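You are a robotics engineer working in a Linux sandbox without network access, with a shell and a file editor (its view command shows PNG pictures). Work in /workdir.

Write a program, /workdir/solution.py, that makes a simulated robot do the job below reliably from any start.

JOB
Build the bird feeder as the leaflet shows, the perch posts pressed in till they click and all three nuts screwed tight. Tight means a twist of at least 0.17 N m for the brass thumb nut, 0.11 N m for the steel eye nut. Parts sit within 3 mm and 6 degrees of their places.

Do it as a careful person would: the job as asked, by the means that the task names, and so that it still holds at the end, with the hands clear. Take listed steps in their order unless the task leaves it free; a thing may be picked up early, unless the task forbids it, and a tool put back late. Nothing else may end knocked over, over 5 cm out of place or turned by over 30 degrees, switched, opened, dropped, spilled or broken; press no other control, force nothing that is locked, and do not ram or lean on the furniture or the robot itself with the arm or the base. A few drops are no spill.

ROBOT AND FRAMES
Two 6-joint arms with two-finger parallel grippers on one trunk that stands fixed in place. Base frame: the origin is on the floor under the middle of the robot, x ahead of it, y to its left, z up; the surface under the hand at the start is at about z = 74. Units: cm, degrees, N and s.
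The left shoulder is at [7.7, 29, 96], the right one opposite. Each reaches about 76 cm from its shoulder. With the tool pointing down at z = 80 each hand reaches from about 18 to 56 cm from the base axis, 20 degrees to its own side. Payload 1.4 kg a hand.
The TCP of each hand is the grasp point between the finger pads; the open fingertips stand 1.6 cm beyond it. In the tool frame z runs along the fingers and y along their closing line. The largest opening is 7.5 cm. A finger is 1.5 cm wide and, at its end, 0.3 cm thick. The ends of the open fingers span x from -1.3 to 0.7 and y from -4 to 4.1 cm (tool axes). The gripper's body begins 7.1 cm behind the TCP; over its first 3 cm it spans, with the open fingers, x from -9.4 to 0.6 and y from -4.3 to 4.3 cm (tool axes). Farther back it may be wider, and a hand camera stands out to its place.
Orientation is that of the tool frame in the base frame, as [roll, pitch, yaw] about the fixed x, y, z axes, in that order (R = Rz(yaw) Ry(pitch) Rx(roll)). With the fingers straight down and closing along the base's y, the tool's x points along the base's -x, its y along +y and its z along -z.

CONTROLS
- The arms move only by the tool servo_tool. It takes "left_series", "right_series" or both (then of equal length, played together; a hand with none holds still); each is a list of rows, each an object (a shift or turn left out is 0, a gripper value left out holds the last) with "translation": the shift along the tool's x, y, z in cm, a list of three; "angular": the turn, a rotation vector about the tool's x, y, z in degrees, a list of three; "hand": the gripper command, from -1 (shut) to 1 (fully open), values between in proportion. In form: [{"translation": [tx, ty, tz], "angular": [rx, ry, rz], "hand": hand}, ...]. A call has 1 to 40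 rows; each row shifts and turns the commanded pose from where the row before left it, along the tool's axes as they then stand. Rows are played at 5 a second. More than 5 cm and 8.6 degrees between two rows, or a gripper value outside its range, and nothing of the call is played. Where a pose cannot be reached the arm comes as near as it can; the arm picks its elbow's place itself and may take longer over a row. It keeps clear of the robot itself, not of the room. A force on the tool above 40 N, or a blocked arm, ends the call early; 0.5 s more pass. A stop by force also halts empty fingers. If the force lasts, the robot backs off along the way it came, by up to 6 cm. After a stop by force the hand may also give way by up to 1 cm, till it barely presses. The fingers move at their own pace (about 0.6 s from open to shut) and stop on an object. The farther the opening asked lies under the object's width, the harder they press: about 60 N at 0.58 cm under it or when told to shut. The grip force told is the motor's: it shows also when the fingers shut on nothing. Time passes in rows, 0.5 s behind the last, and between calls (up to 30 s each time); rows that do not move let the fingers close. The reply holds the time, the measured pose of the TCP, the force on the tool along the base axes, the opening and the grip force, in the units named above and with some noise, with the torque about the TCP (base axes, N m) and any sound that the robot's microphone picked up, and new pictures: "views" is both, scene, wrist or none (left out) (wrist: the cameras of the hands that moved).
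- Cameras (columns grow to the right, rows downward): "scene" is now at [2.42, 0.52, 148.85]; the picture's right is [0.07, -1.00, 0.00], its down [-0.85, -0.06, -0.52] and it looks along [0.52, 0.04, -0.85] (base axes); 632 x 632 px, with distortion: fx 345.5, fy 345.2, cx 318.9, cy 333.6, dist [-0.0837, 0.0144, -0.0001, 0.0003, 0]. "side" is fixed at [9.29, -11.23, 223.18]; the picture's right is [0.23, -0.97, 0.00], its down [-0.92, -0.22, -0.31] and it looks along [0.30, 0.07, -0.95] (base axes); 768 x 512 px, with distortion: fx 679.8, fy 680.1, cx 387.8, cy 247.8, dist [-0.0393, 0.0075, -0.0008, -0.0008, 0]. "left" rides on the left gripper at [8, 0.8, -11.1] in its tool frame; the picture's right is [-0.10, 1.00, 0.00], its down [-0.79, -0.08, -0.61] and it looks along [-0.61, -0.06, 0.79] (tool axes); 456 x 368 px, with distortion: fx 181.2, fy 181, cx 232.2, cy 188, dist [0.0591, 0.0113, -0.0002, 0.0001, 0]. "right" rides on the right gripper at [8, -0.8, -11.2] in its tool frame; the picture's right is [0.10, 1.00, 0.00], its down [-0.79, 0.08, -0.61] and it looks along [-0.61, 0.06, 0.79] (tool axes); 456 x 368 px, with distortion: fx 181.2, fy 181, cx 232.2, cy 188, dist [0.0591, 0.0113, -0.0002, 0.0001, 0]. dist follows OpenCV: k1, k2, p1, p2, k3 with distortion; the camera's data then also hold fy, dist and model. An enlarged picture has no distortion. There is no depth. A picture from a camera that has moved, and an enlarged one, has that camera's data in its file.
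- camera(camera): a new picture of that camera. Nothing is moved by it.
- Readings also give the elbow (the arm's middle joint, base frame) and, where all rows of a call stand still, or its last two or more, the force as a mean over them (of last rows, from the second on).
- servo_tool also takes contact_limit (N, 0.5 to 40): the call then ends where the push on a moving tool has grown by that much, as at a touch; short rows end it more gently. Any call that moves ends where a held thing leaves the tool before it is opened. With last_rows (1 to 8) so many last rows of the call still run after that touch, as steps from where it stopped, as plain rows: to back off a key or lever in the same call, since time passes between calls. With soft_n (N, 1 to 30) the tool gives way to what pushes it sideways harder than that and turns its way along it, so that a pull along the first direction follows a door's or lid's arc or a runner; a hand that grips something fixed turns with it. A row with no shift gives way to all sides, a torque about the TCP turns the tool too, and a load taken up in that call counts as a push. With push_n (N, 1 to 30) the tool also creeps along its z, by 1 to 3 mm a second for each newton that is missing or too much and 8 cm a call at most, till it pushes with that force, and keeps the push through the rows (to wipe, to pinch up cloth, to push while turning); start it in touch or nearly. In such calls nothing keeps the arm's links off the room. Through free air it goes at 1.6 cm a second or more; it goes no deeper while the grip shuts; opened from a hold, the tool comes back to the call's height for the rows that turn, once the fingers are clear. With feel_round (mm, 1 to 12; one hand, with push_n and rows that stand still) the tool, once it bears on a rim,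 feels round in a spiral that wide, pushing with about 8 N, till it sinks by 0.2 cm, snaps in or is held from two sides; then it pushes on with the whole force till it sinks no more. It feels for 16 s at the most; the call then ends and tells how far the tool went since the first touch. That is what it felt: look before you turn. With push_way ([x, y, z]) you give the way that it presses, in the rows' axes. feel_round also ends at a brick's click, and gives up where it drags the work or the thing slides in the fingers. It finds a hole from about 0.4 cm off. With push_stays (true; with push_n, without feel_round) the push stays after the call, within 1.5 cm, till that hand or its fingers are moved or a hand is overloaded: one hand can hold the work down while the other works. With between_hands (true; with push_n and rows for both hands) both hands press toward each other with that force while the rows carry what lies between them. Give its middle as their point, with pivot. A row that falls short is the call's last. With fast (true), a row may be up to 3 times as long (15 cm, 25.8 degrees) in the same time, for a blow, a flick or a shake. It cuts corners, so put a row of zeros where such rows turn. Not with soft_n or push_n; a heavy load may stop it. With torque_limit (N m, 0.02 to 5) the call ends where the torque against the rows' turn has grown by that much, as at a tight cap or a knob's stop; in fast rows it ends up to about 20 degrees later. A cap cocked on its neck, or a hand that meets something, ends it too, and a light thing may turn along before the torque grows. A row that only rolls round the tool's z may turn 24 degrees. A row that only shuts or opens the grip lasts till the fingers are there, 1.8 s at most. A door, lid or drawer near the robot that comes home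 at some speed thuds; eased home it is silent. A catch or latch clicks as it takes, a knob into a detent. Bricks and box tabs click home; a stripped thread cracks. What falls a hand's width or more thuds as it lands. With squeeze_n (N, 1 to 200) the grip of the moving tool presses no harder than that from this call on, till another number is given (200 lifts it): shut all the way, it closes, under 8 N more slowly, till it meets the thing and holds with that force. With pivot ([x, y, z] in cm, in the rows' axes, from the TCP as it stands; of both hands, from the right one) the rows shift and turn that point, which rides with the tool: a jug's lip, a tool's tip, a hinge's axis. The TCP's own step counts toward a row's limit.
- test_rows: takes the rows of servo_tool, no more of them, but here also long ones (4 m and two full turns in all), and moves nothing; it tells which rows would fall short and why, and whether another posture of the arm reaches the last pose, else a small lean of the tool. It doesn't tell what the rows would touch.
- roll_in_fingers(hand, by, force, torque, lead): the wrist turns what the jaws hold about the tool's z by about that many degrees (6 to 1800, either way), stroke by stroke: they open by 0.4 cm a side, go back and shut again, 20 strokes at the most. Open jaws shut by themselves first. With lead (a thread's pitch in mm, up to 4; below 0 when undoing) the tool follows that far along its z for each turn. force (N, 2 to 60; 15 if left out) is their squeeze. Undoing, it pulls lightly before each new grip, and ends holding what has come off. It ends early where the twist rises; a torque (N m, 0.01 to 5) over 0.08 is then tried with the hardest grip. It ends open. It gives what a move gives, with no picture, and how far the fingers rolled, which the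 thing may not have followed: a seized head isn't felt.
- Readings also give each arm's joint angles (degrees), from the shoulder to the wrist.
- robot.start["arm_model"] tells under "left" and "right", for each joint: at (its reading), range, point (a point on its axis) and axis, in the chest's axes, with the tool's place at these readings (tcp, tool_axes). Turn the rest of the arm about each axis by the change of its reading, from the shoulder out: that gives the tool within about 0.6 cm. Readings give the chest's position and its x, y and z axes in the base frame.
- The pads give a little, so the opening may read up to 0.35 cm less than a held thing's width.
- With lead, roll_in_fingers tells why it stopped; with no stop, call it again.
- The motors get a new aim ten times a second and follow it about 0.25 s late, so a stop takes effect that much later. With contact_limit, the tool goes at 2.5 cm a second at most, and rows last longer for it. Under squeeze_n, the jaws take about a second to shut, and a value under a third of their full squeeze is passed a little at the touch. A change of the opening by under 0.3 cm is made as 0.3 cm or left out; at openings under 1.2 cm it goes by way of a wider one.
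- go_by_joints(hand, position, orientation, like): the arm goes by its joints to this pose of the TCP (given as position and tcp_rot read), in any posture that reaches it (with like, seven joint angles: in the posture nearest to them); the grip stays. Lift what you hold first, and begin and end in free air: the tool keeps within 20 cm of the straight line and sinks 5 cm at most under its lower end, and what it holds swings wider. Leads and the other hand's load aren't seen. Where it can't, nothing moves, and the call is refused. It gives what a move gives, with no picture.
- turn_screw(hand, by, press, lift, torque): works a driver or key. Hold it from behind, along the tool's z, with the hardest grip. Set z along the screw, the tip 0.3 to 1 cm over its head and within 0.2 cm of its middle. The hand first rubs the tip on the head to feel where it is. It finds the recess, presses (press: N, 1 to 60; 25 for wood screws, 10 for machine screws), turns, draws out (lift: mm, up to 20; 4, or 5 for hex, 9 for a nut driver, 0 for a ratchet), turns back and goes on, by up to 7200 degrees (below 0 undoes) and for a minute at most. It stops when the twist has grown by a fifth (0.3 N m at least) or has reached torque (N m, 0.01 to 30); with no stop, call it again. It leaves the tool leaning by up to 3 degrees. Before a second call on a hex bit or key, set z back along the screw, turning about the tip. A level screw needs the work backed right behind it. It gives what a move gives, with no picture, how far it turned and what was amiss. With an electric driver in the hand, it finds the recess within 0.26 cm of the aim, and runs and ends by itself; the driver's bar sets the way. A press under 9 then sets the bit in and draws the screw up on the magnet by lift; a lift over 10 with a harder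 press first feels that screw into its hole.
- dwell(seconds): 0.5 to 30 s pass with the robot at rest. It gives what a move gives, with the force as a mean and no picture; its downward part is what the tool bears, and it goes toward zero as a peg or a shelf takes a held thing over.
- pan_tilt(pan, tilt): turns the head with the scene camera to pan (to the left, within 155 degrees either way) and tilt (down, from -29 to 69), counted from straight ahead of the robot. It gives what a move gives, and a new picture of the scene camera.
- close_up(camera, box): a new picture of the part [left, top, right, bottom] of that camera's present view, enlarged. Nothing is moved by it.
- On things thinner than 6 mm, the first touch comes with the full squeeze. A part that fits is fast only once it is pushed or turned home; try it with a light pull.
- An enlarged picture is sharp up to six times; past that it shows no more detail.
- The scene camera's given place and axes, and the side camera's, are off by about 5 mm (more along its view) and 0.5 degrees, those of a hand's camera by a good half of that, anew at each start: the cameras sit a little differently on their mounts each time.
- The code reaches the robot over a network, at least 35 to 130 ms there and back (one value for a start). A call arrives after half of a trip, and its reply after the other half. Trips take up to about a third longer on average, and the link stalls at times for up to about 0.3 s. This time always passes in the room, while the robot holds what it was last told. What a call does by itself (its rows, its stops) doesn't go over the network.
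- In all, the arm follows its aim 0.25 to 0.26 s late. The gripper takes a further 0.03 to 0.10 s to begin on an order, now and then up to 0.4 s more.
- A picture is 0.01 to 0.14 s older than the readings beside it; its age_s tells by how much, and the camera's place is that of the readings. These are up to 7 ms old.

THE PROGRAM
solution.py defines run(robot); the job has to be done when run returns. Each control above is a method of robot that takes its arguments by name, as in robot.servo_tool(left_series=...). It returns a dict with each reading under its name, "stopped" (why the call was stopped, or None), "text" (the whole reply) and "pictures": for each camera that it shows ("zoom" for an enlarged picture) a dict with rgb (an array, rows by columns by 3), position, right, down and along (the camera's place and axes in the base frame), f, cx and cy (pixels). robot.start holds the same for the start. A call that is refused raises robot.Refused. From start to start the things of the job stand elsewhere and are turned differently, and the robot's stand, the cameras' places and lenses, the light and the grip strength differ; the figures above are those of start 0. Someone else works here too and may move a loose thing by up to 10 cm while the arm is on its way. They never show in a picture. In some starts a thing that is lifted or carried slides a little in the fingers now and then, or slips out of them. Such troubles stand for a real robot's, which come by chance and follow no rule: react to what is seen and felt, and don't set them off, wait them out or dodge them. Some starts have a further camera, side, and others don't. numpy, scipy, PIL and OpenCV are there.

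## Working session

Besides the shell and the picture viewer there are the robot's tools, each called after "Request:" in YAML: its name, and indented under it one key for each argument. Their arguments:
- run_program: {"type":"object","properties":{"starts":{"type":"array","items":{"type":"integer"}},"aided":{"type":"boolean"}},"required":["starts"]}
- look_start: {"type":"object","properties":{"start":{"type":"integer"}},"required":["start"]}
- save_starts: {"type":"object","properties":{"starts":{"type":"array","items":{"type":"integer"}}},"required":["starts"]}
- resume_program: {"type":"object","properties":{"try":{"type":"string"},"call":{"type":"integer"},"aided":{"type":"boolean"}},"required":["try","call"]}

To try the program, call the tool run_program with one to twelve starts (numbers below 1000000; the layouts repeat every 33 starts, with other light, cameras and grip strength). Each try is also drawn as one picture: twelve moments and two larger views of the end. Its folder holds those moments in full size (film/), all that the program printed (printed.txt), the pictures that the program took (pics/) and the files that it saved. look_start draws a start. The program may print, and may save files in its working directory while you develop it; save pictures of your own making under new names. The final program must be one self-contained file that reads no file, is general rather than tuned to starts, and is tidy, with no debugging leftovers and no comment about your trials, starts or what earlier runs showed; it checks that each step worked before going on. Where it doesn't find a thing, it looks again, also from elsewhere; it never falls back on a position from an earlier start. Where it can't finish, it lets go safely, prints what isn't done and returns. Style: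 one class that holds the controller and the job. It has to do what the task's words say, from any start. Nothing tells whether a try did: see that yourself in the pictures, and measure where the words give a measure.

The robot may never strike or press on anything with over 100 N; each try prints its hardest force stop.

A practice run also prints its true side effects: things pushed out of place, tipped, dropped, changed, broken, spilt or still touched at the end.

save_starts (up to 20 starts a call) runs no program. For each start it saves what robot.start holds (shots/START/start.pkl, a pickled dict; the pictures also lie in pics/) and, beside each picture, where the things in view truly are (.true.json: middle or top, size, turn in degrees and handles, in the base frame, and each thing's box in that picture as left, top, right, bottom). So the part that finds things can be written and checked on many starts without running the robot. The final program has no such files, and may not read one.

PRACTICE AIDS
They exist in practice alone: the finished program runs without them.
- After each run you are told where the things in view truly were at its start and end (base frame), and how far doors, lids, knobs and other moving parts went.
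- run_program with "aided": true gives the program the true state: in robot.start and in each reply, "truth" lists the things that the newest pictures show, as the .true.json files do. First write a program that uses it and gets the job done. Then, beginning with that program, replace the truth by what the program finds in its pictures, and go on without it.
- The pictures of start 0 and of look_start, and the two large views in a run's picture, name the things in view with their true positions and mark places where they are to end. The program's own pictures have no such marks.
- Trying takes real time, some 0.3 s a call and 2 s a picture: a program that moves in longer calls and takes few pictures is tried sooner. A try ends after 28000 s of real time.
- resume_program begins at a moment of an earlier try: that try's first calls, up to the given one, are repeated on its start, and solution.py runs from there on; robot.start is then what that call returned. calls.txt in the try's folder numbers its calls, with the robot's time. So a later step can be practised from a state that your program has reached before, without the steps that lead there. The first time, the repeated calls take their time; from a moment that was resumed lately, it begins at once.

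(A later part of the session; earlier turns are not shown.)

```bash
cd /workdir && cat src/35_search.py src/37_watch.py
```

```text
    # ------------------------------------------------------------ finding things

    def learn_table(self, picture):
        """Notes how the table looks to a camera."""
        on_table = np.zeros(picture['rgb'].shape[:2], np.uint8)
        blot(on_table, picture, apply(inv(self.pose(self.eye(picture['camera']))), box((28, 66), (-48, 48), (TABLE,))), 1)
        seen = tones(picture)[on_table > 0][::7]
        seen = seen[seen[:, 0] > np.percentile(seen[:, 0], 85) - 0.5]
        tone = np.median(seen, 0)
        for _ in range(4):
            tone = np.median(seen[np.argsort(np.abs(seen - tone)[:, 1:].sum(1))[:len(seen) // 2]], 0)
        self.table_tone[picture['camera']] = tone

    def learn_extent(self, picture):
        """Notes the usable part of the table: what the things span, and what is seen to be bare in front of them."""
        outline = np.vstack([self.footprint(n, self.pose(n)) for n in self.things])
        ahead = np.arange(max(outline[..., 0].min(), 20), 18, -1.0)
        uv = pixels(picture, apply(inv(self.pose('scene')), box(ahead, range(-36, 37, 4), (TABLE,))))
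        off = sample(tones(picture), uv.reshape(len(ahead), -1, 2)) - self.table_tone['scene']
        bare = (np.abs(off) < [0.35, 0.1, 0.06]).all(2).mean(1) > 0.8
        edge = ahead[np.argmin(np.r_[bare[:-1], False])] + 2
        front = np.float32([[[edge, -36]], [[edge, 36]]])[:2 * (edge < ahead[0])]
        back = np.float32([[[outline[..., 0].max() - 6, y]] for y in (outline[..., 1].min(), outline[..., 1].max())])
        self.table = cv2.convexHull(np.vstack([outline, front, back]))

    def unexplained(self, picture, things):
        """A mask of what the robot and some known things do not hide."""
        view = inv(self.pose(self.eye(picture['camera'])))
        mask = np.ones(picture['rgb'].shape[:2], np.uint8)
        blot(mask, picture, apply(view, PLATE), 0, 4)
        for name in things:
            T = view @ self.pose(name)
            for piece in self.shape(name)['pieces']:
                blot(mask, picture, apply(T, piece), 0, 1 + 0.3 * picture['f'] / max(T[2, 3], 10))
        for h in SIDE:
            F = self.true_links(h)
            bodies = [apply(F[link], corners) for link, corners, _ in ARM_PIECES[h] + [(6, CARRIAGE, None)] if h != picture['camera']]
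            for s in (1, -1):
                bodies.append(apply(F[6] @ shift(0, s * self.width[h] / 2, 0), FINGER_CORNERS * [1, s, 1]))
            for corners in bodies:
                blot(mask, picture, apply(view, corners), 0, 4 + 0.015 * picture['f'] * (picture['camera'] == 'scene'))
        return mask > 0

    def search(self, picture, names, any_way_up=False, on_floor=False):
        """Looks in a picture for those of the named things whose place is not known: on the table, or
        else on the feeder's floor."""
        camera, view = picture['camera'], self.pose(self.eye(picture['camera']))
        relative = tones(picture) - self.table_tone[camera]
        striking = standing_out(picture, picture['f'] / (1.2 * (view[2, 3] - TABLE)))
        in_area = np.zeros(relative.shape[:2], np.uint8)
        blot(in_area, picture, apply(inv(view), apply(self.pose('floor'), SHAPES['floor']['corners']) if on_floor else AREA), 1)
        likes, matches = {}, {}
        for name in [n for n in names if n not in self.things]:
            shape, colour = self.shape(name), self.shape(name)['colour']
            if colour not in likes:
                likes[colour] = likeness(relative, colour) * (striking if colour in ('steel', 'paper') else 1)
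            beds = ['floor'] + ['pan'] * (colour != 'steel') if on_floor else []
            like, free = likes[colour], self.unexplained(picture, [n for n in self.things if kind(n) not in beds])
            places = [T for T in self.slots(name) if name == 'rack' or
                      sample(like, pixels(picture, apply(inv(view) @ T, shape['edges'][None, :, :3]))).mean() > 0.1]
            if any(self.confirm(name, camera, [T], 0.25, 1.5, 0.4) for T in places) or (kind(name) == 'pane' and not any_way_up):
                continue
            ways = rests(name)[:None if any_way_up or kind(name) == 'post' else 1]
            if on_floor:
                ways = [shift(0, 0, SHAPES['floor']['size'][2]) @ T for T in ways]
            elif kind(name) == 'end' and not any_way_up:
                ways = [shift(0, 0, HOLLOW['rack']) @ T for T in ways]
            keys = []
            for area, window in patches(free & (in_area > 0) & (like > 0.4), 3)[:10]:
                scale = picture['f'] / apply(inv(view), ground(picture, view, (window[:2] + window[2:]) / 2, TABLE))[2]
                if area > 0.05 * np.prod(np.sort(shape['size'])[1:]) * scale ** 2:
                    key = (kind(name),) + tuple(window)
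                    if key not in matches:
                        matches[key] = match_shape(picture, view, shape, ways, window, like, free)
                    keys += [key] if matches[key] and matches[key][0][0] > 0.45 else []
            for key in sorted(keys, key=lambda key: 0.2 * self.times_missed(name, matches[key][0][1]) - matches[key][0][0])[:3]:
                poses, best = [], matches[key][0][0]
                for score, T in matches.pop(key):
                    if score > best - 0.15 and all(self.differ(T, other) for other in poses):
                        poses.append(T)
                matches[key] = []
                if self.confirm(name, camera, poses[:4], 0.25 + 0.02 * shape['size'].max(), 4, 0.66 - 0.3 * best):
                    break

    def times_missed(self, name, T):
        """How often a thing of this kind has turned out not to be near a pose."""
        return sum(sort == kind(name) and np.linalg.norm(middle - apply(T, self.shape(name)['middle'])) < 3 for sort, middle in self.mirages)

    def differ(self, A, B):
        far, turned = apart(A, B)
        return far > 0.8 or turned > 20

    def slots(self, name):
        """Free places in the rack or holder where a thing may stand."""
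        if name == 'rack':
            return [self.pose(n) @ inv(SLOTS['end'][0]) for n in self.things if kind(n) == 'end']
        stand = STANDS.get(kind(name))
        places = [self.pose(stand) @ T for T in SLOTS[kind(name)]] if stand in self.things else []
        return [T for T in places if not self.taken(name, T)]

    def taken(self, name, T):
        """Whether a known thing already is where another would be at T."""
        middle = apply(T, self.shape(name)['middle'])
        for other in [n for n in self.things if kind(n) != 'rod' and n != name]:
            planes = moved_solids(self.pose(other), self.shape(other)['solids'], 0.25 * (other not in HOLLOW))
            if np.linalg.norm(apply(self.pose(other), self.shape(other)['middle']) - middle) < 1.5 or (planes @ [*middle, 1]).max(1).min() < 0:
                return True
        return False

    def settle_in_stands(self):
        """Ties what stands in a slot to its rack or holder."""
        for name in self.things:
            stand = STANDS.get(kind(name))
            if stand in self.things and self.parent[name] is None:
                for slot in SLOTS[kind(name)]:
                    T = self.nearest_alike(name, self.pose(stand) @ slot, self.pose(name))
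                    far, turned = apart(T, self.pose(name))
                    if far < 1.5 and turned < 10:
                        self.loosen(name, spread((0, 0, 0.3), 1))
                        self.attach(name, stand)
                        self.measure(name, stand, inv(self.pose(stand)) @ T, spread((0.15, 0.15, 0.03), 1.5))

    def nearest_alike(self, name, T, near):
        """Of the poses in which a thing looks as it does at T, the one nearest to another."""
        R = T[:3, :3].T @ near[:3, :3]
        yaw = heading((R[0, 0] + R[1, 1], R[1, 0] - R[0, 1]))
        span = self.shape(name)['headings']
        return T @ turn(2, yaw if kind(name) in ROUND else span * round(yaw / span))

    def confirm(self, name, camera, poses, place, yaw, needed):
        """Takes a close look at some poses that a thing may have, and enters the best if it fits.  A part that
        was lost may also lie askew, or on the floor."""
        shape = self.shape(name)
        picture = self.zoom(camera, apply(poses[0], shape['corners']), 1.5)
        if picture is None:
            return False
        poses = [self.nearest_alike(name, T, self.value[name]) for T in poses] if name in self.home else poses
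        trials = [(T, ()) for T in poses] + [(T, (0.5, 7)) for T in poses if name in self.value and kind(name) in PLACES]
        fits = [self.fit(picture, name, T, level_spread(T, shape['middle'], place, yaw, *askew)) for T, askew in trials]
        scores = [f['score'] + 0.15 * (f['colour'] - 0.6) - 0.3 * (1 - f['part']) ** 2 - 0.05 * bool(askew) for f, (_, askew) in zip(fits, trials)]
        found, (T, askew) = fits[np.argmax(scores)], trials[np.argmax(scores)]
        self.note('confirm', name, np.round(scores, 2), 'needs %.2f colour %.2f part %.2f' % (needed, found['colour'], found['part']))
        needed = max(needed, 0.55 if name == 'holder' else 0.38) + 0.06 * min(self.times_missed(name, T), 2) * (kind(name) in FASTENED)
        if max(scores) < needed or found['part'] < 0.25 or found['colour'] < 0.15 - 0.09 * (found['score'] > 0.65) \
                or self.taken(name, self.pose(self.eye(camera)) @ found['pose']) \
                or (kind(name) in FASTENED and np.hypot(T[0, 3] - 6, abs(T[1, 3]) - 30) > 80):
            return False
        on_floor = kind(name) in PLACES and self.over_floor(name, T)
        self.enter(name, T, level_spread(T, shape['middle'], 2, 15, *((0.5, 7) if on_floor else askew)))
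        self.things.append(name)
        self.accept(picture, name, found)
        if on_floor:
            self.attach(name, 'floor')
        self.settle_in_stands()
        for k, u in enumerate((7.4, -7.4) if name == 'floor' and 'rod 1' not in self.things else ()):
            self.things.append(f'rod {k + 1}')
            self.seated(f'rod {k + 1}', shift(u, 0, 0), spread((0.02, 0.02, 0.03), 0.05))
        return True

    def over_floor(self, name, T):
        return 'floor' in self.things and (np.abs(apply(inv(self.pose('floor')) @ T, self.shape(name)['middle'])) < [15, 9.5, 99]).all()

    def seated(self, name, place, play):
        self.seat[name] = place
        self.enter(name, place, play, 'floor')

    def survey(self):
        """One sharp picture of the whole work area from the head."""
        tiles = [self.zoom('scene', box(x, y, (TABLE,))) for x in ((16, 46), (46, 88)) for y in ((-58, -20), (-20, 20), (20, 58))]
        return mosaic(self.zoom('scene', np.vstack([AREA, [[92, 0, 102]]])), tiles)

    def forget(self, name):
        self.things.remove(name)
        self.mirages.append((kind(name), apply(self.pose(name), self.shape(name)['middle'])))
        self.seat.pop(name, None)
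        self.fast.discard(name)
        self.enter(name, self.pose(name), spread(1, 1))

    def take_stock(self):
        """Parks the arms, checks from the head that things are where they were, and looks for the others."""
        for hand in SIDE:
            self.park(hand)
        picture = self.survey()
        for name in [n for n in self.things if kind(n) not in ('rod', 'leaflet') and self.parent[n] not in SIDE]:
            if name in HOLLOW:
                self.follow(name)
            elif self.refit(picture, name) is False and self.inspect('scene', name) is False:
                self.forget(name)
        self.search_thoroughly(picture, THINGS)
        self.note('survey', picture)

    def search_thoroughly(self, picture, names):
        """Searches for things as they are laid out, and for those that were lost also as they may have fallen:
        straight into their places, on the table, or on the floor."""
        def lost():
            return [n for n in names if n in self.value and n not in self.things and 'floor' in self.things]

        for name in [n for n in lost() if kind(n) in PLACES and kind(n) not in NUTS]:
            for T in self.pose('floor') @ np.array(self.free_places(name)):
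                if np.linalg.norm((T - self.pose(name))[:2, 3]) < 2 and name not in self.things:
                    self.confirm(name, picture['camera'], [self.nearest_alike(name, T, self.pose(name))], 0.4, 3, 0.55)
        self.search(picture, names)
        for on_floor in (False, True):
            if lost():
                self.search(picture, lost(), True, on_floor)

    def table_points(self):
        """Points just over the bare table, and which of them the head cannot see well."""
        P = box(range(17, 82, 2), range(-54, 55, 2), (TABLE + 0.7,))
        for name in [n for n in self.things if self.parent[n] is None]:
            P = P[gaps_between(P[:, None, :2], self.footprint(name, self.pose(name))[:, 0]) > 0.7]
        view = inv(self.pose('scene'))
        solids = [moved_solids(view @ self.pose(n), self.shape(n)['solids'], 0.4) for n in self.things if self.parent[n] not in SIDE]
        return P, hidden(apply(view, P), np.concatenate(solids + [moved_solids(view, PLATE_SOLID, 1.0)]))

    def viewpoints(self, points):
        """Postures for a look with a hand's camera, as (hand, joint readings, which of some points it sees)."""
        obstacles, found = self.obstacles(), []
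        for hand, s in SIDE.items():
            T = np.array([shift(6, 30 * s, z) @ turn(2, -s * swing) @ shift(out) @ turn(1, 180 - lean) @ turn(2, roll)
                          for z, swing, out, lean, roll in itertools.product(
                              (96, 104), range(-30, 81, 15), (24, 34, 44, 54, 62), (0, 25, 50), (0, 70, -70))])
            T = T[joint_room(self.angles_for(hand, T)) > 5]
            for tool in T[np.minimum(*self.clearances(hand, T, 7.5, obstacles)) > 2.5] if not self.held(hand) else []:
                view = inv(tool @ self.value[hand + ' eye'])
                P = apply(view, points)
                seen = (np.abs(P[:, 0]) < 0.9 * P[:, 2]) & (np.abs(P[:, 1] + 0.25 * P[:, 2]) < 0.55 * P[:, 2])
                seen &= np.linalg.norm(P, axis=1) < 40
                if seen.any():
                    solids = [moved_solids(view, np.array([o[2] for o in obstacles]), 0.3), moved_solids(view @ tool, gripper_solids(7.5), 0.3)]
                    seen[seen] = ~hidden(P[seen], np.concatenate(solids))
                    found.append((hand, self.angles_for(hand, tool), seen))
        return found

    def hunt(self, names):
        """Looks for one of some things: from the head, then with the hands, first where the head cannot see."""
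        self.take_stock()
        points, blind = self.table_points()
        worth, views = np.where(blind, 1, 0.03), []
        for _ in range(14):
            if any(n in self.things for n in names):
                return
            views = views or self.viewpoints(points)
            hand, q, seen = max(views, key=lambda view: worth[view[2]].sum())
            self.park(OTHER[hand])
            self.go(hand, q, 7.5)
            self.look_around(hand)
            best = points[seen & (worth >= 0.5 * worth[seen].max())]
            for side in (best[best[:, 1] <= np.median(best[:, 1])], best[best[:, 1] > np.median(best[:, 1])]):
                picture = self.zoom(hand, side, 4)
                if picture is not None:
                    self.search_thoroughly(picture, THINGS)
                    self.note('hunted', picture)
            worth[seen] *= 0.01
        raise Trouble(f'no {kind(names[0])} is to be seen')

    # ------------------------------------------------------------ keeping track of things

    def refit(self, picture, name, keen=False):
        """Brings a thing's pose up to date from a picture.  The head also seeks round about for a loose
        thing that fits badly; with `keen`, any camera does for any thing.  True if it was seen, False if it
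        is not there, None if the picture cannot tell."""
        found, slack, widened = self.fit(picture, name), self.slack(name), 0
        roams = (keen or (picture['camera'] == 'scene' and self.parent[name] is None)) and not self.edge_on(picture, name)
        for scale, count, score in ((1, 25, 0.55), (12, 60, 0.65)) if roams else ():
            if found['count'] >= 8 and (found['score'] < 0.72 or (keen and scale == 1)):
                wider = self.fit(picture, name, extra=scale * slack)
                if wider['score'] > max(found['score'] + 0.06, score) and wider['count'] >= count and not \
                        (self.parent[name] is None and name not in HOLLOW and self.taken(name, self.pose(self.eye(picture['camera'])) @ wider['pose'])):
                    found, widened = wider, scale
        self.note('fit', name, picture, found)
        if found['count'] < 20 or found['part'] < 0.08:
            return None
        score = found['score'] + 0.13 * (name == 'eye')    # bright steel takes the colour of what is behind it
        if score < 0.38:
            return False if found['part'] > 0.4 or (name in HOLLOW and found['count'] > 120) else None
        if score < 0.4 + 0.01 * min(found['odd'], 35) + 0.15 * (kind(name) in ('pane', 'rod')):
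            return None
        if name not in SIDE and (widened or found['odd'] > 20):
            self.loosen(name, max(widened, 0.1) * slack)
        if picture['camera'] in SIDE and found['odd'] > 20 and self.parent.get(name) not in SIDE:
            self.loosen(picture['camera'] + ' local', spread(0.1, 0.15))
        self.accept(picture, name, found)
        return True

    def slack(self, name):
        """How far a thing may slide unnoticed: along a rod or groove, in the fingers, in its seat, or on the table."""
        if name in SIDE or kind(name) == 'rod':
            return np.zeros((6, 6))
        if self.guide(name) is not None and (kind(name) == 'end' or self.parent[name] not in SIDE):
            return spread((0.08, 0.08, 0.3), 0.6)
        if self.parent[name] in SIDE:
            A, rock = adjoint(inv(self.value[name]) @ shift(0, 0, 0.5)), 0.1 if kind(name) == 'pane' else 1
            return A @ spread((0.4, 0.03 * rock, 0.4), (rock, 8, rock)) @ A.T
        if self.parent[name] == 'rack' and kind(name) == 'pane':
            return spread(0.15, (0.2, 0.2, 1.5))
        if self.parent[name]:
            return spread(0.15, 1.5) if name in self.seat or self.parent[name] != 'floor' else spread(0.3, 5)
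        return level_spread(self.pose(name), self.shape(name)['middle'], 0.6, 40 / self.shape(name)['size'].max(), 0.01, 0.05)

    def guide(self, name, depth=1.0, play=1.0):
        """The free place whose rod, pins or grooves a loose part has entered by more than some depth, or None."""
        for place in self.free_places(name) if name in self.loose_parts() else ():
            off = (inv(self.pose('floor')) @ self.pose(name) - place)[:3, 3]
            if np.hypot(*off[:2]) < play and -3 < off[2] < PLACES[kind(name)].rises[0] - depth:
                return place
        return None

    def inspect(self, camera, name, also=(), margin=1.2):
        """Takes a close look at a thing, and at some others beside it."""
        picture = self.zoom(camera, apply(self.pose(name), self.shape(name)['corners']), margin)
        if picture is None:
            return None
        for other in also:
            self.refit(picture, other)
        return self.refit(picture, name, True)

    def follow(self, name):
        """Keeps track of the floor or the rack from the head, however far it has been shifted."""
        T, shape = self.pose(name), self.shape(name)
        self.loosen(name, level_spread(T, shape['middle'], 0.03, 0.1, 0, 0))
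        if self.inspect('scene', name, margin=2.5) is not False:
            return
        picture, fits = self.zoom('scene', apply(T, shape['corners']), 11), []
        for way in box(*[np.arange(-10.5, 11, 3.5)] * 2, (0,)):
            self.value[name] = shift(*way) @ T
            fits.append(self.fit(picture, name, extra=level_spread(T, shape['middle'], 1.8, 8)))
        self.value[name] = T
        found = max(fits, key=lambda f: f['score'] * (f['part'] > 0.2))
        if found['score'] < 0.55:
            raise Trouble(f'the {name} is not to be seen')
        self.loosen(name, level_spread(T, shape['middle'], 10, 20, 0.01, 0.05))
        self.accept(picture, name, found)
        raise Trouble(f'the {name} has been moved')

    def look_around(self, hand):
        """Tells where a hand is from all that its camera sees."""
        eye = hand + ' eye'
        picture = self.zoom(hand, apply(self.pose(eye), box((-9, 9), (-8, 3), (10,))), 0)
        if hand not in self.table_tone:
            self.learn_table(picture)
        standing = {n: T for n, T in self.in_view(picture).items() if not self.carrier(n)}
        floor, at_hand = inv(self.pose(eye)) @ self.pose('floor'), adjoint(inv(self.pose('floor')) @ self.pose(hand))
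        for scale in (2, 10) if standing else ():
            shape = scenery([(inv(floor) @ T, self.shape(n)) for n, T in standing.items()])
            cov = scale * (self.doubt('floor', eye) + at_hand @ spread(0.1, 0.2) @ at_hand.T)
            found = fit_pose(picture, shape, floor, cov, self.screens(picture, *standing), self.rng)
            self.note('around', picture, shape, found, apart(floor, found['pose']))
            if found['score'] > 0.5 and found['count'] > 25:
                self.loosen(hand + ' local', spread(0.1, 0.15) * (found['odd'] > 5))
                self.accept(picture, 'floor', found, at_hand @ spread(0.1, 0.25) @ at_hand.T)
                break
        if 'floor' in standing:
            self.refit(picture, 'floor')

    def learn_fingers(self, hand):
        """Finds how the hand's camera sits, from the open fingers in its picture."""
        picture = self.zoom(hand, apply(self.pose(hand), box((-3, 1), (-5.5, 5.5), (-3, 1.6))), 0.5)
        return self.refit(picture, hand)
```

```bash
cd /workdir && cat src/55_fit_in.py
```

```text
    # ------------------------------------------------------------ fitting parts in

    def mates(self, name, place):
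        """For each foot of a part at its place, the fitted part that it meets there."""
        others = [n for n in self.seat if kind(n) == MATES.get(kind(name))]
        return [min(others, key=lambda n: np.linalg.norm(self.seat[n][:2, 3] - foot[:2]))
                for foot in apply(place, PLACES[kind(name)].feet) if others]

    def followed(self, name, place):
        """A place on the floor, shifted and turned as the parts that it meets sit within their play."""
        mouths = apply(place, PLACES[kind(name)].feet + PLACES[kind(name)].rises[0] * UP)
        off = np.array([apply(self.value[n] @ inv(self.seat[n]), p) - p for n, p in zip(self.mates(name, place), mouths)])
        if not len(off):
            return place
        arm = mouths - mouths.mean(0)
        yaw = np.cross(arm, off)[:, 2].sum() / ((arm ** 2).sum() + 1)
        return shift(*np.clip(off.mean(0), -0.25, 0.25)) @ place @ turn(2, yaw / DEG)

    def over(self, name, place, height=0.0):
        """The tool pose that holds a part some way above a place on the floor."""
        return self.pose('floor') @ shift(0, 0, height) @ self.followed(name, place) @ inv(self.value[name])

    def offsets(self, name, place):
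        """How far the feet of a part are from where they belong: sideways, and each one's height."""
        feet = PLACES[kind(name)].feet
        off = apply(inv(self.pose('floor')) @ self.pose(name), feet) - apply(self.followed(name, place), feet)
        self.note('offsets', off.ravel())
        return np.linalg.norm(off[:, :2], axis=1).max(), off[:, 2]

    def sight(self, camera, name, place):
        """Takes close looks at a part over its place, and at what it meets there."""
        T, feet = self.pose(name), PLACES[kind(name)].feet
        others = ['floor'] + sorted(set(self.mates(name, place))) + ['bar'] * (kind(name) == 'thumb')
        seen = [self.inspect(camera, name, others, 2.5)]
        for foot in apply(T, feet) if camera in SIDE and np.ptp(feet[:, 0]) > 13 else []:
            ray = apply(inv(self.pose(self.eye(camera))), foot)
            if np.abs(ray[:2]).max() < 0.9 * ray[2]:
                picture = self.zoom(camera, [foot], 3.0)
                seen.append([self.refit(picture, n) for n in others + [name]][-1])
        return any(seen) or seen[0]

    def watch(self, hand, name, place):
        """Follows the floor and a part at its place; a long part is also looked at from the head."""
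        self.follow('floor')
        long = np.ptp(PLACES[kind(name)].feet[:, 0]) > 13
        seen = [self.sight(camera, name, place) for camera in ['scene'] * int(long) + [hand]]
        return any(seen) or seen[-1]

    def bring_over(self, hand, place, clear):
        """Carries a part to `clear` above the height at which it first meets its place."""
        name = self.held(hand)
        rise = PLACES[kind(name)].rises[0]
        self.park(OTHER[hand])
        self.follow('floor')
        self.hover(hand, self.over(name, place), rise + np.array([4, 2.5, 1.5]))
        self.follow('floor')
        self.look_around(hand)
        self.inspect(hand, name, sorted(set(self.mates(name, place))), 4)
        self.insist(self.glide(hand, self.over(name, place, rise + clear + 0.2), 1.5))
        self.sight('scene', name, place)
        self.sight(hand, name, place)

    def probe(self, hand, place, rise, stir, twist=0.0):
        """Lowers a part a little past the height `rise` above its place, stirring it as widely as given (cm,
        degrees).  True if it felt no rim."""
        name, depth = self.held(hand), min(rise - 0.13, 0.8)

        def sunk():
            return rise - self.offsets(name, place)[1].mean()

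        level, axis = shift(0, 0, sunk()) @ self.command[hand], self.value[name]
        shares = np.linspace(0, 1, 20 if stir or twist else 4)
        phases = self.rng.uniform(0, 7) + np.arange(len(shares)) * 60 * DEG
        way = [shift(stir * r * np.cos(a), stir * r * np.sin(a), z) @ level @ axis @ turn(2, twist * r * np.sin(a)) @ inv(axis)
               for r, a, z in zip(0.25 + 0.75 * shares, phases, -0.5 * shares)]
        self.insist(self.play({hand: [shift(0, 0, 0.1) @ level] + way + [shift(0, 0, -0.6) @ level]}))
        for _ in range(3):
            if self.reply[hand + '_force'][2] > 3.5 or sunk() > depth - 0.08:
                break
            self.insist(self.slide(hand, (sunk() - depth - 0.05) * UP, 0.15))
        self.note('probed', round(sunk(), 2), self.reply[hand + '_force'], self.reply[hand + '_ft_torque'])
        return sunk() - 0.025 * max(self.reply[hand + '_force'][2], 0) > depth - 0.18

    def lead_in(self, hand, place, rise, clear, on_rod):
        """Lowers a part into the mouth of a hole or groove, or onto a rod, `rise` above its place.  While
        it bears on the rim, it is lifted and tried again, each time a little farther aside; a part that
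        already rides on a rod is turned about it instead."""
        name = self.held(hand)
        reach, phase = max(np.abs(PLACES[kind(name)].feet).max(), 4), self.rng.uniform(0, 360)
        inward = -0.06 * np.sign(place[1, 3]) * (kind(name) == 'pane')    # the groove's inner lip slopes into it
        for attempt in range(9):
            x, y, _ = turn(2, phase + 137 * attempt)[:3, 0] * 0.095 * np.sqrt(max(attempt - 1, 0))
            yaw = self.rng.normal(0, 0.028 * attempt * (attempt > 1))
            if on_rod:
                T = self.pose(name)
                yaw = heading((inv(T) @ self.pose('floor') @ place)[:2, 0]) + 10 * yaw
                self.insist(self.glide(hand, shift(0, 0, rise + clear - self.offsets(name, place)[1].mean()) @ T @ turn(2, yaw) @ inv(self.value[name])))
                felt_in = self.probe(hand, place, rise, 0, 3 * (attempt > 0))
            else:
                aim = shift(x, y + inward, 0) @ place @ turn(2, 0.5 * yaw / reach / DEG)
                if self.clearances(hand, self.over(name, aim, rise)[None], self.width[hand], self.obstacles([name]))[1][0] < 0.1:
                    raise Trouble(f'{name} has turned in the fingers')
                self.home_in(hand, lambda: self.over(name, aim, rise + clear), 0.13, 3)
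                felt_in = self.probe(hand, place, rise, 0.3 * (attempt % 3 < 2))
            if felt_in:
                self.watch(hand, name, place)
                aside, heights = self.offsets(name, place)
                if heights.max() < rise - 0.25 and np.ptp(heights) < 0.7 and aside < 0.7:
                    return
            self.insist(self.slide(hand, (rise + clear + 0.1 - self.offsets(name, place)[1].min()) * UP, 0.45))
            self.watch(hand, name, place)
        raise Trouble(f'{name} does not go in')

    def lower(self, hand, place, height):
        """Takes a part that has been led in down to some height above its place; where it sticks, it is
        eased off and set square."""
        name, sticks = self.held(hand), 0
        for most in [1.5] + [4] * 12:
            left = self.offsets(name, place)[1].mean() - height
            if left < 0.25:
                return
            stopped = self.slide(hand, -min(left, most) * self.pose('floor')[:3, 2], 0.5, contact_limit=7)
            self.note('lowered', stopped, self.reply[hand + '_force'])
            if self.offsets(name, place)[1].mean() - height < 0.25 + 0.2 * bool(stopped) and left < 1.5:
                return
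            if stopped:
                self.insist(self.slide(hand, 0.4 * UP, 0.4))
                self.watch(hand, name, place)
                self.insist(self.nudge(hand, self.over(name, place, self.offsets(name, place)[1].mean()), 0.3))
            else:
                self.follow('floor')
                self.inspect('scene' if kind(name) == 'pane' else hand, name, ['floor'], 2.5)
            aside, heights = self.offsets(name, place)
            sticks += bool(stopped)
            if sticks > 4 or np.ptp(heights) > 1 or aside > 0.7:
                break
        raise Trouble(f'{name} jams')

    def fit_in(self, hand, target):
        """Puts the part that a hand holds into the feeder, at a pose in the room, and checks its seat."""
        name, clicks = self.held(hand), self.clicks
        place, rises = inv(self.pose('floor')) @ target, PLACES[kind(name)].rises
        seat = self.nearest_alike(name, min(self.free_places(name), key=lambda T: apart(T, place)[0]), place)
        if kind(name) in NUTS:
            return self.start_nut(hand, seat)
        clear = 0.65 if kind(name) == 'pane' else 0.3
        self.bring_over(hand, place, clear)
        for rise, below in zip(rises, rises[1:] + [-0.3]):
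            self.lead_in(hand, place, rise, clear, rise < rises[0])
            self.lower(hand, place, below + 0.4)
        self.let_go(hand, 'floor')
        self.lift(hand)
        self.check_seat(hand, name, seat)
        self.seated(name, seat, spread((0.06, 0.06, 0.04), 0.3))
        if kind(name) == 'post' and self.clicks > clicks:
            self.fast.add(name)

    def check_seat(self, hand, name, seat):
        """Makes sure that a part that was let go has sunk into its place."""
        def there():
            aside, heights = self.offsets(name, seat)
            play = dict(pan=0.65, pane=0.85).get(kind(name), 0.45)    # the height of a thin rim is hard to see
            return max(aside, heights.max()) < play and np.ptp(heights) < 0.5 and tilt(inv(seat) @ self.value[name]) < 9

        seen = [self.watch(hand, name, seat)]
        self.note('left at', seen, there())
        if seen[0] and there():
            return
        self.park(hand)
        self.loosen(name, spread((0.1, 0.1, 0.2), 1.5 if self.guide(name) is None else 0.6))
        seen.append(self.sight('scene', name, seat))
        self.note('left at', seen, there())
        if there() and (True in seen or False not in seen):
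            return
        picture, left = self.zoom('scene', apply(self.pose(name), self.shape(name)['corners']), 2.5), self.value[name]
        as_left = self.fit(picture, name)['score']
        self.enter(name, self.followed(name, seat), spread(0.05, 0.3), 'floor')
        as_seated = self.fit(picture, name)
        self.note('as seated', as_left, as_seated['score'], as_seated['moved'])
        if as_seated['score'] > max(as_left - 0.04, 0.58) and as_seated['moved'] < 0.25:
            return
        self.enter(name, left, spread(0.15, 1.5), 'floor')
        if True not in seen:
            self.forget(name)
        raise Trouble(f'{name} does not sit in its place')

    # ------------------------------------------------------------ posts and nuts

    def press_post(self, name):
        """Takes a post from above and presses it down till it clicks."""
        G = (shift(0, 0, 3.1) @ turn(2, np.arange(0, 360, 15))[:, None] @ turn(1, 180 + np.arange(-30, 31, 5))).reshape(-1, 4, 4)
        move = self.best_hold(name, (G, np.full(len(G), 1.59), 3 * (1 + G[:, 2, 2])), self.obstacles([name]))
        if not move:
            raise Trouble(f'{name} is out of reach')
        hand, clicks = move['hand'], self.clicks
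        self.close_on(move)
        start = self.command[hand]
        for _ in range(16):
            stopped = self.slide(hand, -0.35 * UP, 0.18)
            self.note('press', self.reading[hand][:3, 3], self.reply[hand + '_force'], self.clicks - clicks)
            if self.clicks > clicks or stopped or self.reply[hand + '_force'][2] > 34:
                break
        self.play({hand: straight(self.command[hand], start, 0.7)})
        self.grip(hand, 3.0)
        self.lift(hand)
        if self.clicks > clicks:
            self.fast.add(name)
        elif self.setbacks < 2:
            raise Trouble(f'{name} does not click')

    def stroke(self, hand, name, place, G):
        """The widest stroke that a hand can make about a nut's place at the grasp G: gives the place turned
        to the middle of the stroke, and half its span."""
        tools = self.pose('floor') @ shift(0, 0, 0.3) @ place @ turn(2, np.arange(0, 360, 5)) @ G
        fingers, body = self.clearances(hand, tools, WRENCH[kind(name)][0], self.obstacles([name]))
        runs = run_lengths((joint_room(self.angles_for(hand, tools)) > 4) & (fingers > 0.03) & (body > 0.5))
        runs *= joint_room(self.angles_for(hand, shift(0, 0, 3.3) @ tools)) > 2    # it comes and leaves at the start
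        half = 2.5 * (runs.max() - 1)
        return place @ turn(2, 5 * runs.argmax() - half), half

    def swing(self, hand, name, place, G, angle, heights, pace, **options):
        """Takes the tool round a nut's place to an angle, and from one height to another, in rows of `pace`
        degrees.  Gives whether a twist stopped it, and how far it turned clockwise."""
        axis = self.pose('floor') @ self.followed(name, place)

        def now():
            return heading((inv(axis) @ self.pose(hand) @ inv(G))[:2, 0])

        start = now()
        count = 2 + int(abs(angle - start) / pace)
        way = [self.commanded(hand, axis @ shift(0, 0, z) @ turn(2, a) @ G)
               for a, z in zip(np.linspace(start, angle, count)[1:], np.linspace(*heights, count)[1:])]
        stopped = self.play({hand: way}, fast=pace > 5, **options)
        self.note('swung', stopped, round(start), round(now()), self.reply[hand + '_force'], self.reply[hand + '_ft_torque'], self.width[hand])
        if stopped and 'torque' not in stopped and 'left the tool' not in stopped:
            raise Trouble(stopped)
        return 'torque' in str(stopped), start - now()

    def start_nut(self, hand, seat):
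        """Sets the nut that a hand holds on its thread and gives it a first stroke."""
        name = self.held(hand)
        rise = PLACES[kind(name)].rises[0]
        place, half = self.stroke(hand, name, seat, inv(self.value[name]))
        if half < 45:
            raise Trouble(f'there is no room to turn {name}')
        self.bring_over(hand, place @ turn(2, half), 0.2)
        for attempt in range(7):
            aim = shift(*self.rng.normal(0, 0.025 * attempt, 2)) @ place @ turn(2, half)
            self.home_in(hand, lambda: self.over(name, aim, rise + 0.2), 0.07)
            self.sight(hand, name, place)
            self.home_in(hand, lambda: self.over(name, aim, rise + 0.15), 0.08, 2)
            self.insist(self.slide(hand, (rise - 0.5 - self.offsets(name, place)[1][0]) * UP, 0.15))
            for _ in range(3):    # the height is better felt than seen
                if self.reply[hand + '_force'][2] < 1.5:
                    self.insist(self.slide(hand, -0.16 * UP, 0.08))
            self.watch(hand, name, place)
            G, low = inv(self.value[name]), min(self.offsets(name, place)[1][0] - 0.1, rise - 0.4)
            self.swing(hand, name, place, G, -half, (low, low - 0.05), 8, torque_limit=0.15)
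            self.watch(hand, name, place)
            aside, (height,) = self.offsets(name, place)
            if (attempt > 2 and half < 90 and aside < 0.25 and height < rise - 0.2) or self.holds_fast(hand):
                self.leave_in(hand, seat)
                self.swing(hand, name, place, G, half, (rise - 0.3, rise + 0.2), 22)
                return self.lift(hand)
            self.swing(hand, name, place, G, half, (rise + 0.3, rise + 0.3), 8)
        raise Trouble(f'{name} does not find its thread')

    def tighten(self, name):
        """Turns a nut down its thread with quick strokes till it bears, and then slowly till it is tight."""
        opening, pinch, twist = WRENCH[kind(name)]
        leans = {lean: shift(0, 0, pinch) @ turn(1, 180 + lean) @ shift(0.1, 0, -1) for lean in (0, 10, -10, 20, -20)}
        hand, lean, place, half = max(((h, lean, *self.stroke(h, name, self.seat[name], G)) for h in SIDE for lean, G in leans.items()),
                                      key=lambda option: option[3] - 0.8 * abs(option[1]))
        self.note('stroke', hand, lean, half)
        if half < 55:
            raise Trouble(f'there is no room to turn {name}')
        G, firm = leans[lean], 3 * (name in self.fast or self.setbacks > 0)    # so many slow, firm strokes come next

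        def height():
            return self.offsets(name, place)[1][0]

        def start():
            """The fingers take the eye square: by the faces of its ring where that leaves a stroke, else by its rim."""
            faces = half - (half - heading((inv(place) @ self.value[name])[:2, 0])) % 180
            return half if name != 'eye' else faces if faces > min((25 if firm else 80) - half, half - 90) else faces + 90

        def tool():
            return self.pose('floor') @ self.followed(name, place) @ shift(0, 0, height()) @ turn(2, half) @ G

        self.park(OTHER[hand])
        self.hover(hand, tool(), (5, 4, 3), opening)
        self.look_around(hand)
        self.watch(hand, name, place)
        self.insist(self.glide(hand, tool(), 1.0))
        for _ in range(int(2700 / half)):
            for _ in range(2):
                angle = start()
                self.swing(hand, name, place, G, angle, (height(), height()), 22)
                if self.watch(hand, name, place) is False and not self.inspect('scene', name):
                    raise Trouble(f'{name} is not on its thread')
                if abs(start() - angle) < 10:
                    break
            z, turned, stops, bears = height() - 0.12 * (height() > 0.55), 0, 0, True
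            self.grip(hand, 0, 50 if firm else 15)
            width = self.width[hand]
            if firm:
                while bears and stops < 3:
                    bears, more = self.swing(hand, name, place, G, max(angle - 60, -half), (z, z), 3, torque_limit=twist)
                    turned, stops = turned + more, stops + bears * (1 + (more < 2.5))
            else:
                bears, turned = self.swing(hand, name, place, G, -half, (z, z - PITCH * half / 180), 22, torque_limit=0.15)
            slipped = abs(self.width[hand] - width) > 0.5    # off the rim of the ring and onto its faces
            if slipped:
                self.grip(hand, 0)
                turned -= 90
            firm = 3 if bears or slipped else max(firm - 1, 0)
            self.value[name] = self.value[name] @ shift(0, 0, -PITCH * turned / 360) @ turn(2, -turned)
            self.loosen(name, spread((0.02, 0.02, 0.05), (0.3, 0.3, 12 if slipped else 4)))
            self.grip(hand, opening)
            if stops >= 3 and not slipped:
                self.fast.add(name)
                self.swing(hand, name, place, G, half, (height(), height()), 22)
                return self.lift(hand)
        raise Trouble(f'{name} does not get tight')
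```

```bash
cd /workdir && cat src/50_move.py
```

```text
    # ------------------------------------------------------------ travelling

    def go(self, hand, goal, opening=None, again=True):
        """Takes an arm through free air to some joint readings; with a load it goes low and slowly."""
        if hand in self.adrift or self.astray(hand):
            self.adrift.discard(hand)
            self.anchor(hand, self.reading[hand])
        name = self.held(hand)
        load = None if name is None else apply(self.value[name], self.shape(name)['points'])
        skip = [n for n in self.things if name and name in (n, self.parent[n])]
        trip = hand, self.angles[hand], goal, max(self.width[hand], opening or 0), self.obstacles(skip, OTHER[hand]), load
        passing = name and self.low_route(*trip)
        self.note('route', name, passing)
        for margin in (2.8, 2.2, 1.6, 1.2, 0.8):
            passing = passing or self.route(*trip, margin)
        if not passing:
            raise Trouble(f'the {hand} arm finds no free way')
        self.insist(self.play({hand: self.joint_way(hand, passing, 2.6 if name else 4.7)}, opening))
        if again and self.astray(hand):
            self.go(hand, goal, opening, False)
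        elif not name and goal is not PARK:
            self.anchor(hand, self.command[hand])

    def astray(self, hand):
        """Whether a hand in free air is farther from its command than the soft joints explain."""
        far, turned = apart(self.command[hand], self.reading[hand])
        return far > 1.2 or turned > 1.6

    def anchor(self, hand, T):
        """Rows count from the commanded pose, which creeps with many rows and jumps at a stop; a move by joints sets it anew."""
        self.command[hand] = T
        with contextlib.suppress(Trouble):
            self.call('go_by_joints', hand=hand, position=T[:3, 3].tolist(), like=self.reply[hand + '_joint angles'],
                      orientation=Rotation.from_matrix(T[:3, :3]).as_euler('xyz', degrees=True).tolist())

    def insist(self, trouble):
        if trouble:
            raise Trouble(trouble)

    def travel(self, hand, T, opening=None):
        goal = self.angles_for(hand, T)
        if joint_room(goal) < 0:
            raise Trouble(f'the {hand} arm cannot reach a pose')
        self.go(hand, goal, opening)

    def park(self, hand):
        if np.abs(self.angles[hand] - PARK).max() > 3:
            self.go(hand, PARK)

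    def hover(self, hand, T, heights, opening=None):
        """Travels to the first of some heights above a pose that is within easy reach."""
        postures = [self.angles_for(hand, raised(T, z)) for z in heights]
        height = next((z for z, q in zip(heights, postures) if joint_room(q) > 2 and q[2] > STRETCHED + 8), heights[-1])
        self.travel(hand, raised(T, height), opening)

    def grip(self, hand, opening, force=None):
        """Opens or shuts the fingers with the arm at rest."""
        self.play({hand: [self.command[hand]]}, opening, **({} if force is None else dict(squeeze_n=force)))

    def nudge(self, hand, T, length=2.0, gain=1.0, **options):
        """Moves the tool toward the true pose T by adding a share of what is missing to the present command."""
        aim = self.command[hand] @ step(gain * delta(self.reading[hand], self.commanded(hand, T)))
        return self.play({hand: straight(self.command[hand], aim, length, 5)}, **options)

    def slide(self, hand, way, length, **options):
        """Shifts the tool by a vector of the room, in rows of some length."""
        return self.nudge(hand, shift(*way) @ self.pose(hand), length, **options)

    def lift(self, hand, height=4.0):
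        """Raises the tool by some height, or as much of it as the arm can.  If a heavy thing comes along, the
        hand sets it back and lets go."""
        start, name = self.command[hand], self.held(hand)
        for z in np.linspace(height, 0.5, 12):
            q = self.angles_for(hand, shift(0, 0, z) @ self.pose(hand))
            if np.all((q > JOINT_LOW) & (q < JOINT_HIGH)) and q[2] > min(STRETCHED, self.angles[hand][2]):
                stopped = self.slide(hand, z * UP, 1.0)
                self.insist(stopped != OUT_OF_REACH and stopped)
                break
        if self.reply[hand + '_force'][2] < -5.5:
            self.play({hand: straight(self.command[hand], start, 1.0)})
            if name:
                self.let_go(hand, 'floor' if self.over_floor(name, self.pose(name)) else None)
            raise Trouble(f'something hangs on the {hand} hand')

    def home_in(self, hand, goal, tolerance, tries=4):
        """Nudges the tool to the true pose goal() until it is near enough."""
        for _ in range(tries):
            far, turned = apart(self.pose(hand), goal())
            if far + 0.05 * turned < tolerance:
                break
            self.insist(self.nudge(hand, goal(), gain=0.7))
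            if self.astray(hand) and np.linalg.norm(self.reply[hand + '_force']) > 12:
                raise Trouble(f'the {hand} hand bears on something')

    # ------------------------------------------------------------ handling parts

    def make_sure(self, hand, name, planned):
        """Checks that a thing that a hand is about to take is still near the pose that was planned with."""
        seen = [self.inspect(hand, name)]
        if not seen[0]:
            seen.append(self.inspect('scene', name))
        if False in seen and True not in seen:
            if name not in self.seat and name not in HOLLOW and not self.carrier(name):
                self.forget(name)
            raise Trouble(f'{name} is not where it was')
        middle = self.shape(name)['middle']
        if np.linalg.norm(apply(self.pose(name), middle) - apply(planned, middle)) > 1.5:
            raise Trouble(f'{name} has been moved')

    def close_on(self, move):
        """Brings the open fingers round a thing, by sight, and shuts them."""
        hand, name, width, planned = move['hand'], move['name'], move['width'], self.pose(move['name'])

        def tool(height=0.0):
            return raised(self.pose(name) @ move['reach'], height)

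        if not self.carrier(name):
            self.park(OTHER[hand])
        wider = np.minimum(move['opening'] + np.array([1.2, 0.5, 0]) * (name not in HOLLOW), 7.5)
        fingers, body = self.clearances(hand, np.array([tool()] * 3), wider, self.obstacles((), OTHER[hand]))
        self.hover(hand, tool(), (6, 5, 4), wider[np.argmax((fingers > fingers[2] - 0.02) & (body > min(body[2], 1.5) - 0.02))])
        self.look_around(hand)
        self.make_sure(hand, name, planned)
        self.insist(self.glide(hand, tool(1.8)))
        self.make_sure(hand, name, planned)
        self.home_in(hand, lambda: tool(1.8), 0.22, 2)
        back = (tool(1) - tool())[:3, 3]
        free = back @ self.reply[hand + '_force']
        self.insist(self.slide(hand, tool(0.08)[:3, 3] - self.pose(hand)[:3, 3], 0.3))
        self.inspect(hand, name)
        for _ in range(2):
            if back @ self.reply[hand + '_force'] > free + 5:
                self.insist(self.slide(hand, 0.25 * back, 0.3))
                break
            self.home_in(hand, tool, 0.18, 1)
        self.note('before closing', np.round(delta(self.pose(hand), tool()), 2), self.reply[hand + '_force'])
        for left in (2, 1, 0):
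            self.grip(hand, 0, SQUEEZE.get(kind(name), 45))
            self.note('closed', self.width[hand], width)
            if self.width[hand] < width + 0.1 or not left:
                break
            self.grip(hand, self.width[hand] + 0.6)
        if self.width[hand] < 0.55 * width - 0.1:
            raise Trouble(f'the fingers missed {name}')
        self.pinch[hand] = self.width[hand]

    def pick(self, move):
        """Takes a part from where it lies, or out of the other hand."""
        hand, name, giver = move['hand'], move['name'], self.carrier(move['name'])
        self.close_on(move)
        start, racked = self.command[hand], self.parent[name] == 'rack'
        self.take_hold(hand, name, move['grasp'], apart(move['grasp'], move['reach'])[1], -0.45 < self.width[hand] - move['width'] < 0.1)
        if giver:
            self.grip(giver, max(self.width[giver] + 0.8, 1.25))
            self.insist(self.glide(giver, self.pose(giver) @ shift(0, 0, -4), 1.0))
            self.park(giver)
        else:
            self.lift_out(hand)
        if racked and self.rack_hangs_on(hand):
            self.play({hand: straight(self.command[hand], start, 0.7)})
            self.let_go(hand, 'rack')
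            raise Trouble(f'{name} is wedged in the rack')
        if kind(name) == 'thumb':
            self.check_hub(hand, name)
        if self.inspect(hand, name) is False and not self.inspect('scene', name):
            raise Trouble(f'{name} sits badly in the fingers')
        self.note('in hand', np.round(delta(move['grasp'], inv(self.value[name])) * [1, 1, 1, 57, 57, 57], 2))

    def rack_hangs_on(self, hand):
        """Whether the rack has been raised along with a part."""
        if self.reply[hand + '_force'][2] > -2.0:
            return False
        found = self.fit(self.zoom('scene', apply(self.pose('rack'), SHAPES['rack']['corners']), 3), 'rack', extra=self.slack('rack'))
        self.note('rack', found['score'], found['count'], found['moved'])
        return found['score'] < 0.45 or found['moved'] > 1.3 if found['count'] > 50 else self.reply[hand + '_force'][2] < -3.3

    def check_hub(self, hand, name):
        """Tells from close by which way up a thumb nut is."""
        picture = self.zoom(hand, apply(self.pose(name), SHAPES['thumb']['corners']), 1.2)
        flip = shift(0, 0, 0.93) @ turn(0, 180) @ shift(0, 0, -0.93)
        as_taken, flipped = (self.fit(picture, name, T, spread(0.1, 1.5))['score'] for T in (self.pose(name), self.pose(name) @ flip))
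        self.note('hub', as_taken, flipped)
        if flipped > max(as_taken + 0.09, 0.62):
            self.enter(name, self.value[name] @ flip, spread(0.15, 2), hand)

    def hand_over(self, giver):
        """Passes a part to the other hand, which takes it as the feeder needs it."""
        name = self.held(giver)
        move = self.best_relay(name, giver, inv(self.value[name]), self.width[giver])
        if not move:
            raise Trouble(f'{name} sits badly in the fingers')
        self.note('relay', round(move['cost'], 1), move['width'], move['meeting'][:3, 2:].T, move['grasp'][:3, 2:].T)
        self.travel(giver, move['meeting'])
        self.inspect(giver, name)
        self.pick(move)

    def lift_out(self, hand):
        """Raises a hand, so far that what it holds comes clear of any rod or groove.  What holds fast there is left."""
        name = self.held(hand)
        place = self.guide(name, -1.5, 3)
        if place is None:
            return self.lift(hand)
        if not self.holds_fast(hand):
            self.lift(hand, max(PLACES[kind(name)].rises[0] + 1.5 - self.offsets(name, place)[1].min(), 4))
            if self.guide(name, 0, 3) is None:
                return None
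        self.leave_in(hand, place)
        self.lift(hand)
        raise Trouble(f'{name} holds fast')

    def holds_fast(self, hand):
        """Tries with a light pull whether what a hand holds is fast."""
        start, low = self.command[hand], self.pose(hand)[2, 3]
        for _ in range(6):
            self.slide(hand, 0.25 * UP, 0.13)
            self.note('pulled', round(self.pose(hand)[2, 3] - low, 2), self.reply[hand + '_force'])
            if self.reply[hand + '_force'][2] < -6:
                self.play({hand: straight(self.command[hand], start, 0.3)})
                return True
            if self.pose(hand)[2, 3] > low + 0.6:
                break
        return False

    def leave_in(self, hand, place):
        """Lets go of a part that holds fast at its place; a post or nut then only needs fastening."""
        name = self.held(hand)
        if kind(name) not in FASTENED:
            return self.let_go(hand, 'floor')
        height = np.clip(self.offsets(name, place)[1][0], 0, PLACES[kind(name)].rises[0] - 0.2)
        self.seat[name] = place = shift(*place[:3, 3]) @ turn(2, heading((inv(self.pose('floor')) @ self.pose(name))[:2, 0]))
        self.enter(name, shift(0, 0, height) @ self.followed(name, place), spread((0.04, 0.04, 0.1), (0.4, 0.4, 4)), 'floor')
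        return self.grip(hand, WRENCH[kind(name)][0] if kind(name) in NUTS else 3.0)

    def take_hold(self, hand, name, grasp, slant, square):
        """Tells the filter that the fingers have shut on a thing, which centres and mostly squares it."""
        self.attach(name, hand)
        A, pitch = adjoint(grasp), (1 if kind(name) == 'thumb' else 5) + slant
        self.loosen(name, A @ spread((0.05 + slant / 60, 0.5, 0.04 + slant / 100), (5 + slant, pitch / 6, 8 + slant)) @ A.T)
        across = [1, 3, 5]

        def linearise():
            held = self.value[name] @ grasp
            return (adjoint(inv(grasp)) @ self.rates(name, hand))[across], delta(held, np.eye(4))[across]

        self.update(*linearise(), (spread(0.03, 0.6) if square else spread(0.2, 20))[across][:, across], 3, linearise)

    def let_go(self, hand, parent):
        name = self.held(hand)
        self.grip(hand, max(self.width[hand] + 0.5, 1.25))
        self.attach(name, parent)
        self.loosen(name, spread((0.1, 0.1, 0.2), 1.5 if self.guide(name) is None else 0.6))

    def destination(self, hand, goals):
        """The best pose for a part as it now sits in the fingers, of the first goal that has one; or None."""
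        name = self.held(hand)
        for goal in goals:
            for height, lenient in ((0.35, False), (0.35, True), (0.1, True)):
                higher = dict(goal, poses=shift(0, 0, height) @ goal['poses'])
                found = self.cheapest(np.zeros(1), [self.leaving(name, hand, inv(self.value[name])[None], np.array([self.width[hand]]), higher, lenient)])
                if found:
                    return goal['poses'][found[2][0]]
        return None

    def makeshifts(self, name, goals, gaps=(0,)):
        """Goals on the table for a part that the hand cannot lay down flat: tipped about the fingers' closing
        line, or with a gap under it."""
        held, corners = self.value[name], self.shape(name)['corners']
        for gap, tip, goal in itertools.product(gaps, (0, 10, -10, 20, -20, 30, -30), goals):
            length, breadth, height = np.ptp(apply(goal['poses'][0], corners), axis=0)
            if (gap or tip) and not goal['fits'] and (not tip or height < max(length, breadth)):
                poses = goal['poses'] @ inv(held) @ turn(1, tip) @ held
                poses[:, 2, 3] += TABLE + gap - carried(poses, corners)[..., 2].min(1)
                yield dict(goal, poses=poses)

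    def lay(self, name):
        """Tells the filter that a thing has come to rest on the table, as near to its present pose as it can."""
        near, middle = self.pose(name), self.shape(name)['middle']
        rest = shift(0, 0, TABLE) @ max(rests(name), key=lambda T: T[2, :3] @ near[2, :3])
        R = near[:3, :3] @ rest[:3, :3].T
        T = turn(2, heading((R[0, 0] + R[1, 1], R[1, 0] - R[0, 1]))) @ rest
        T[:2, 3] += (apply(near, middle) - apply(T, middle))[:2]
        self.enter(name, T, level_spread(T, middle, 0.4, 6))

    def put_down(self, hand, T):
        """Sets the part that a hand holds on the table."""
        name = self.held(hand)

        def tool(height=0.0):
            return shift(0, 0, height) @ T @ inv(self.value[name])

        self.hover(hand, tool(), (4, 3, 2))
        self.look_around(hand)
        self.inspect(hand, name)
        self.insist(self.glide(hand, tool(0.5)))
        self.home_in(hand, lambda: tool(0.5), 0.25, 2)
        self.insist(self.slide(hand, (tool(-0.12)[2, 3] - self.pose(hand)[2, 3]) * UP, 0.15))
        self.note('put', np.round(delta(self.pose(name), T), 2), self.reply[hand + '_force'])
        self.let_go(hand, None)
        self.grip(hand, min(self.width[hand] + 0.7, 7.5))
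        self.lay(name)
        self.lift(hand)
        self.make_sure(hand, name, self.pose(name))

    def carry_out(self, move):
        self.pick(move)
        if move.get('relayed'):
            self.hand_over(move['hand'])
        self.deliver(move['name'], move['goal'])

    def deliver(self, name, goal):
        hand = self.carrier(name)
        target = self.destination(hand, itertools.chain([goal], self.makeshifts(name, [goal])))
        if target is None:
            raise Trouble(f'{name} sits badly in the fingers')
        (self.fit_in if goal['fits'] else self.put_down)(hand, target)
```

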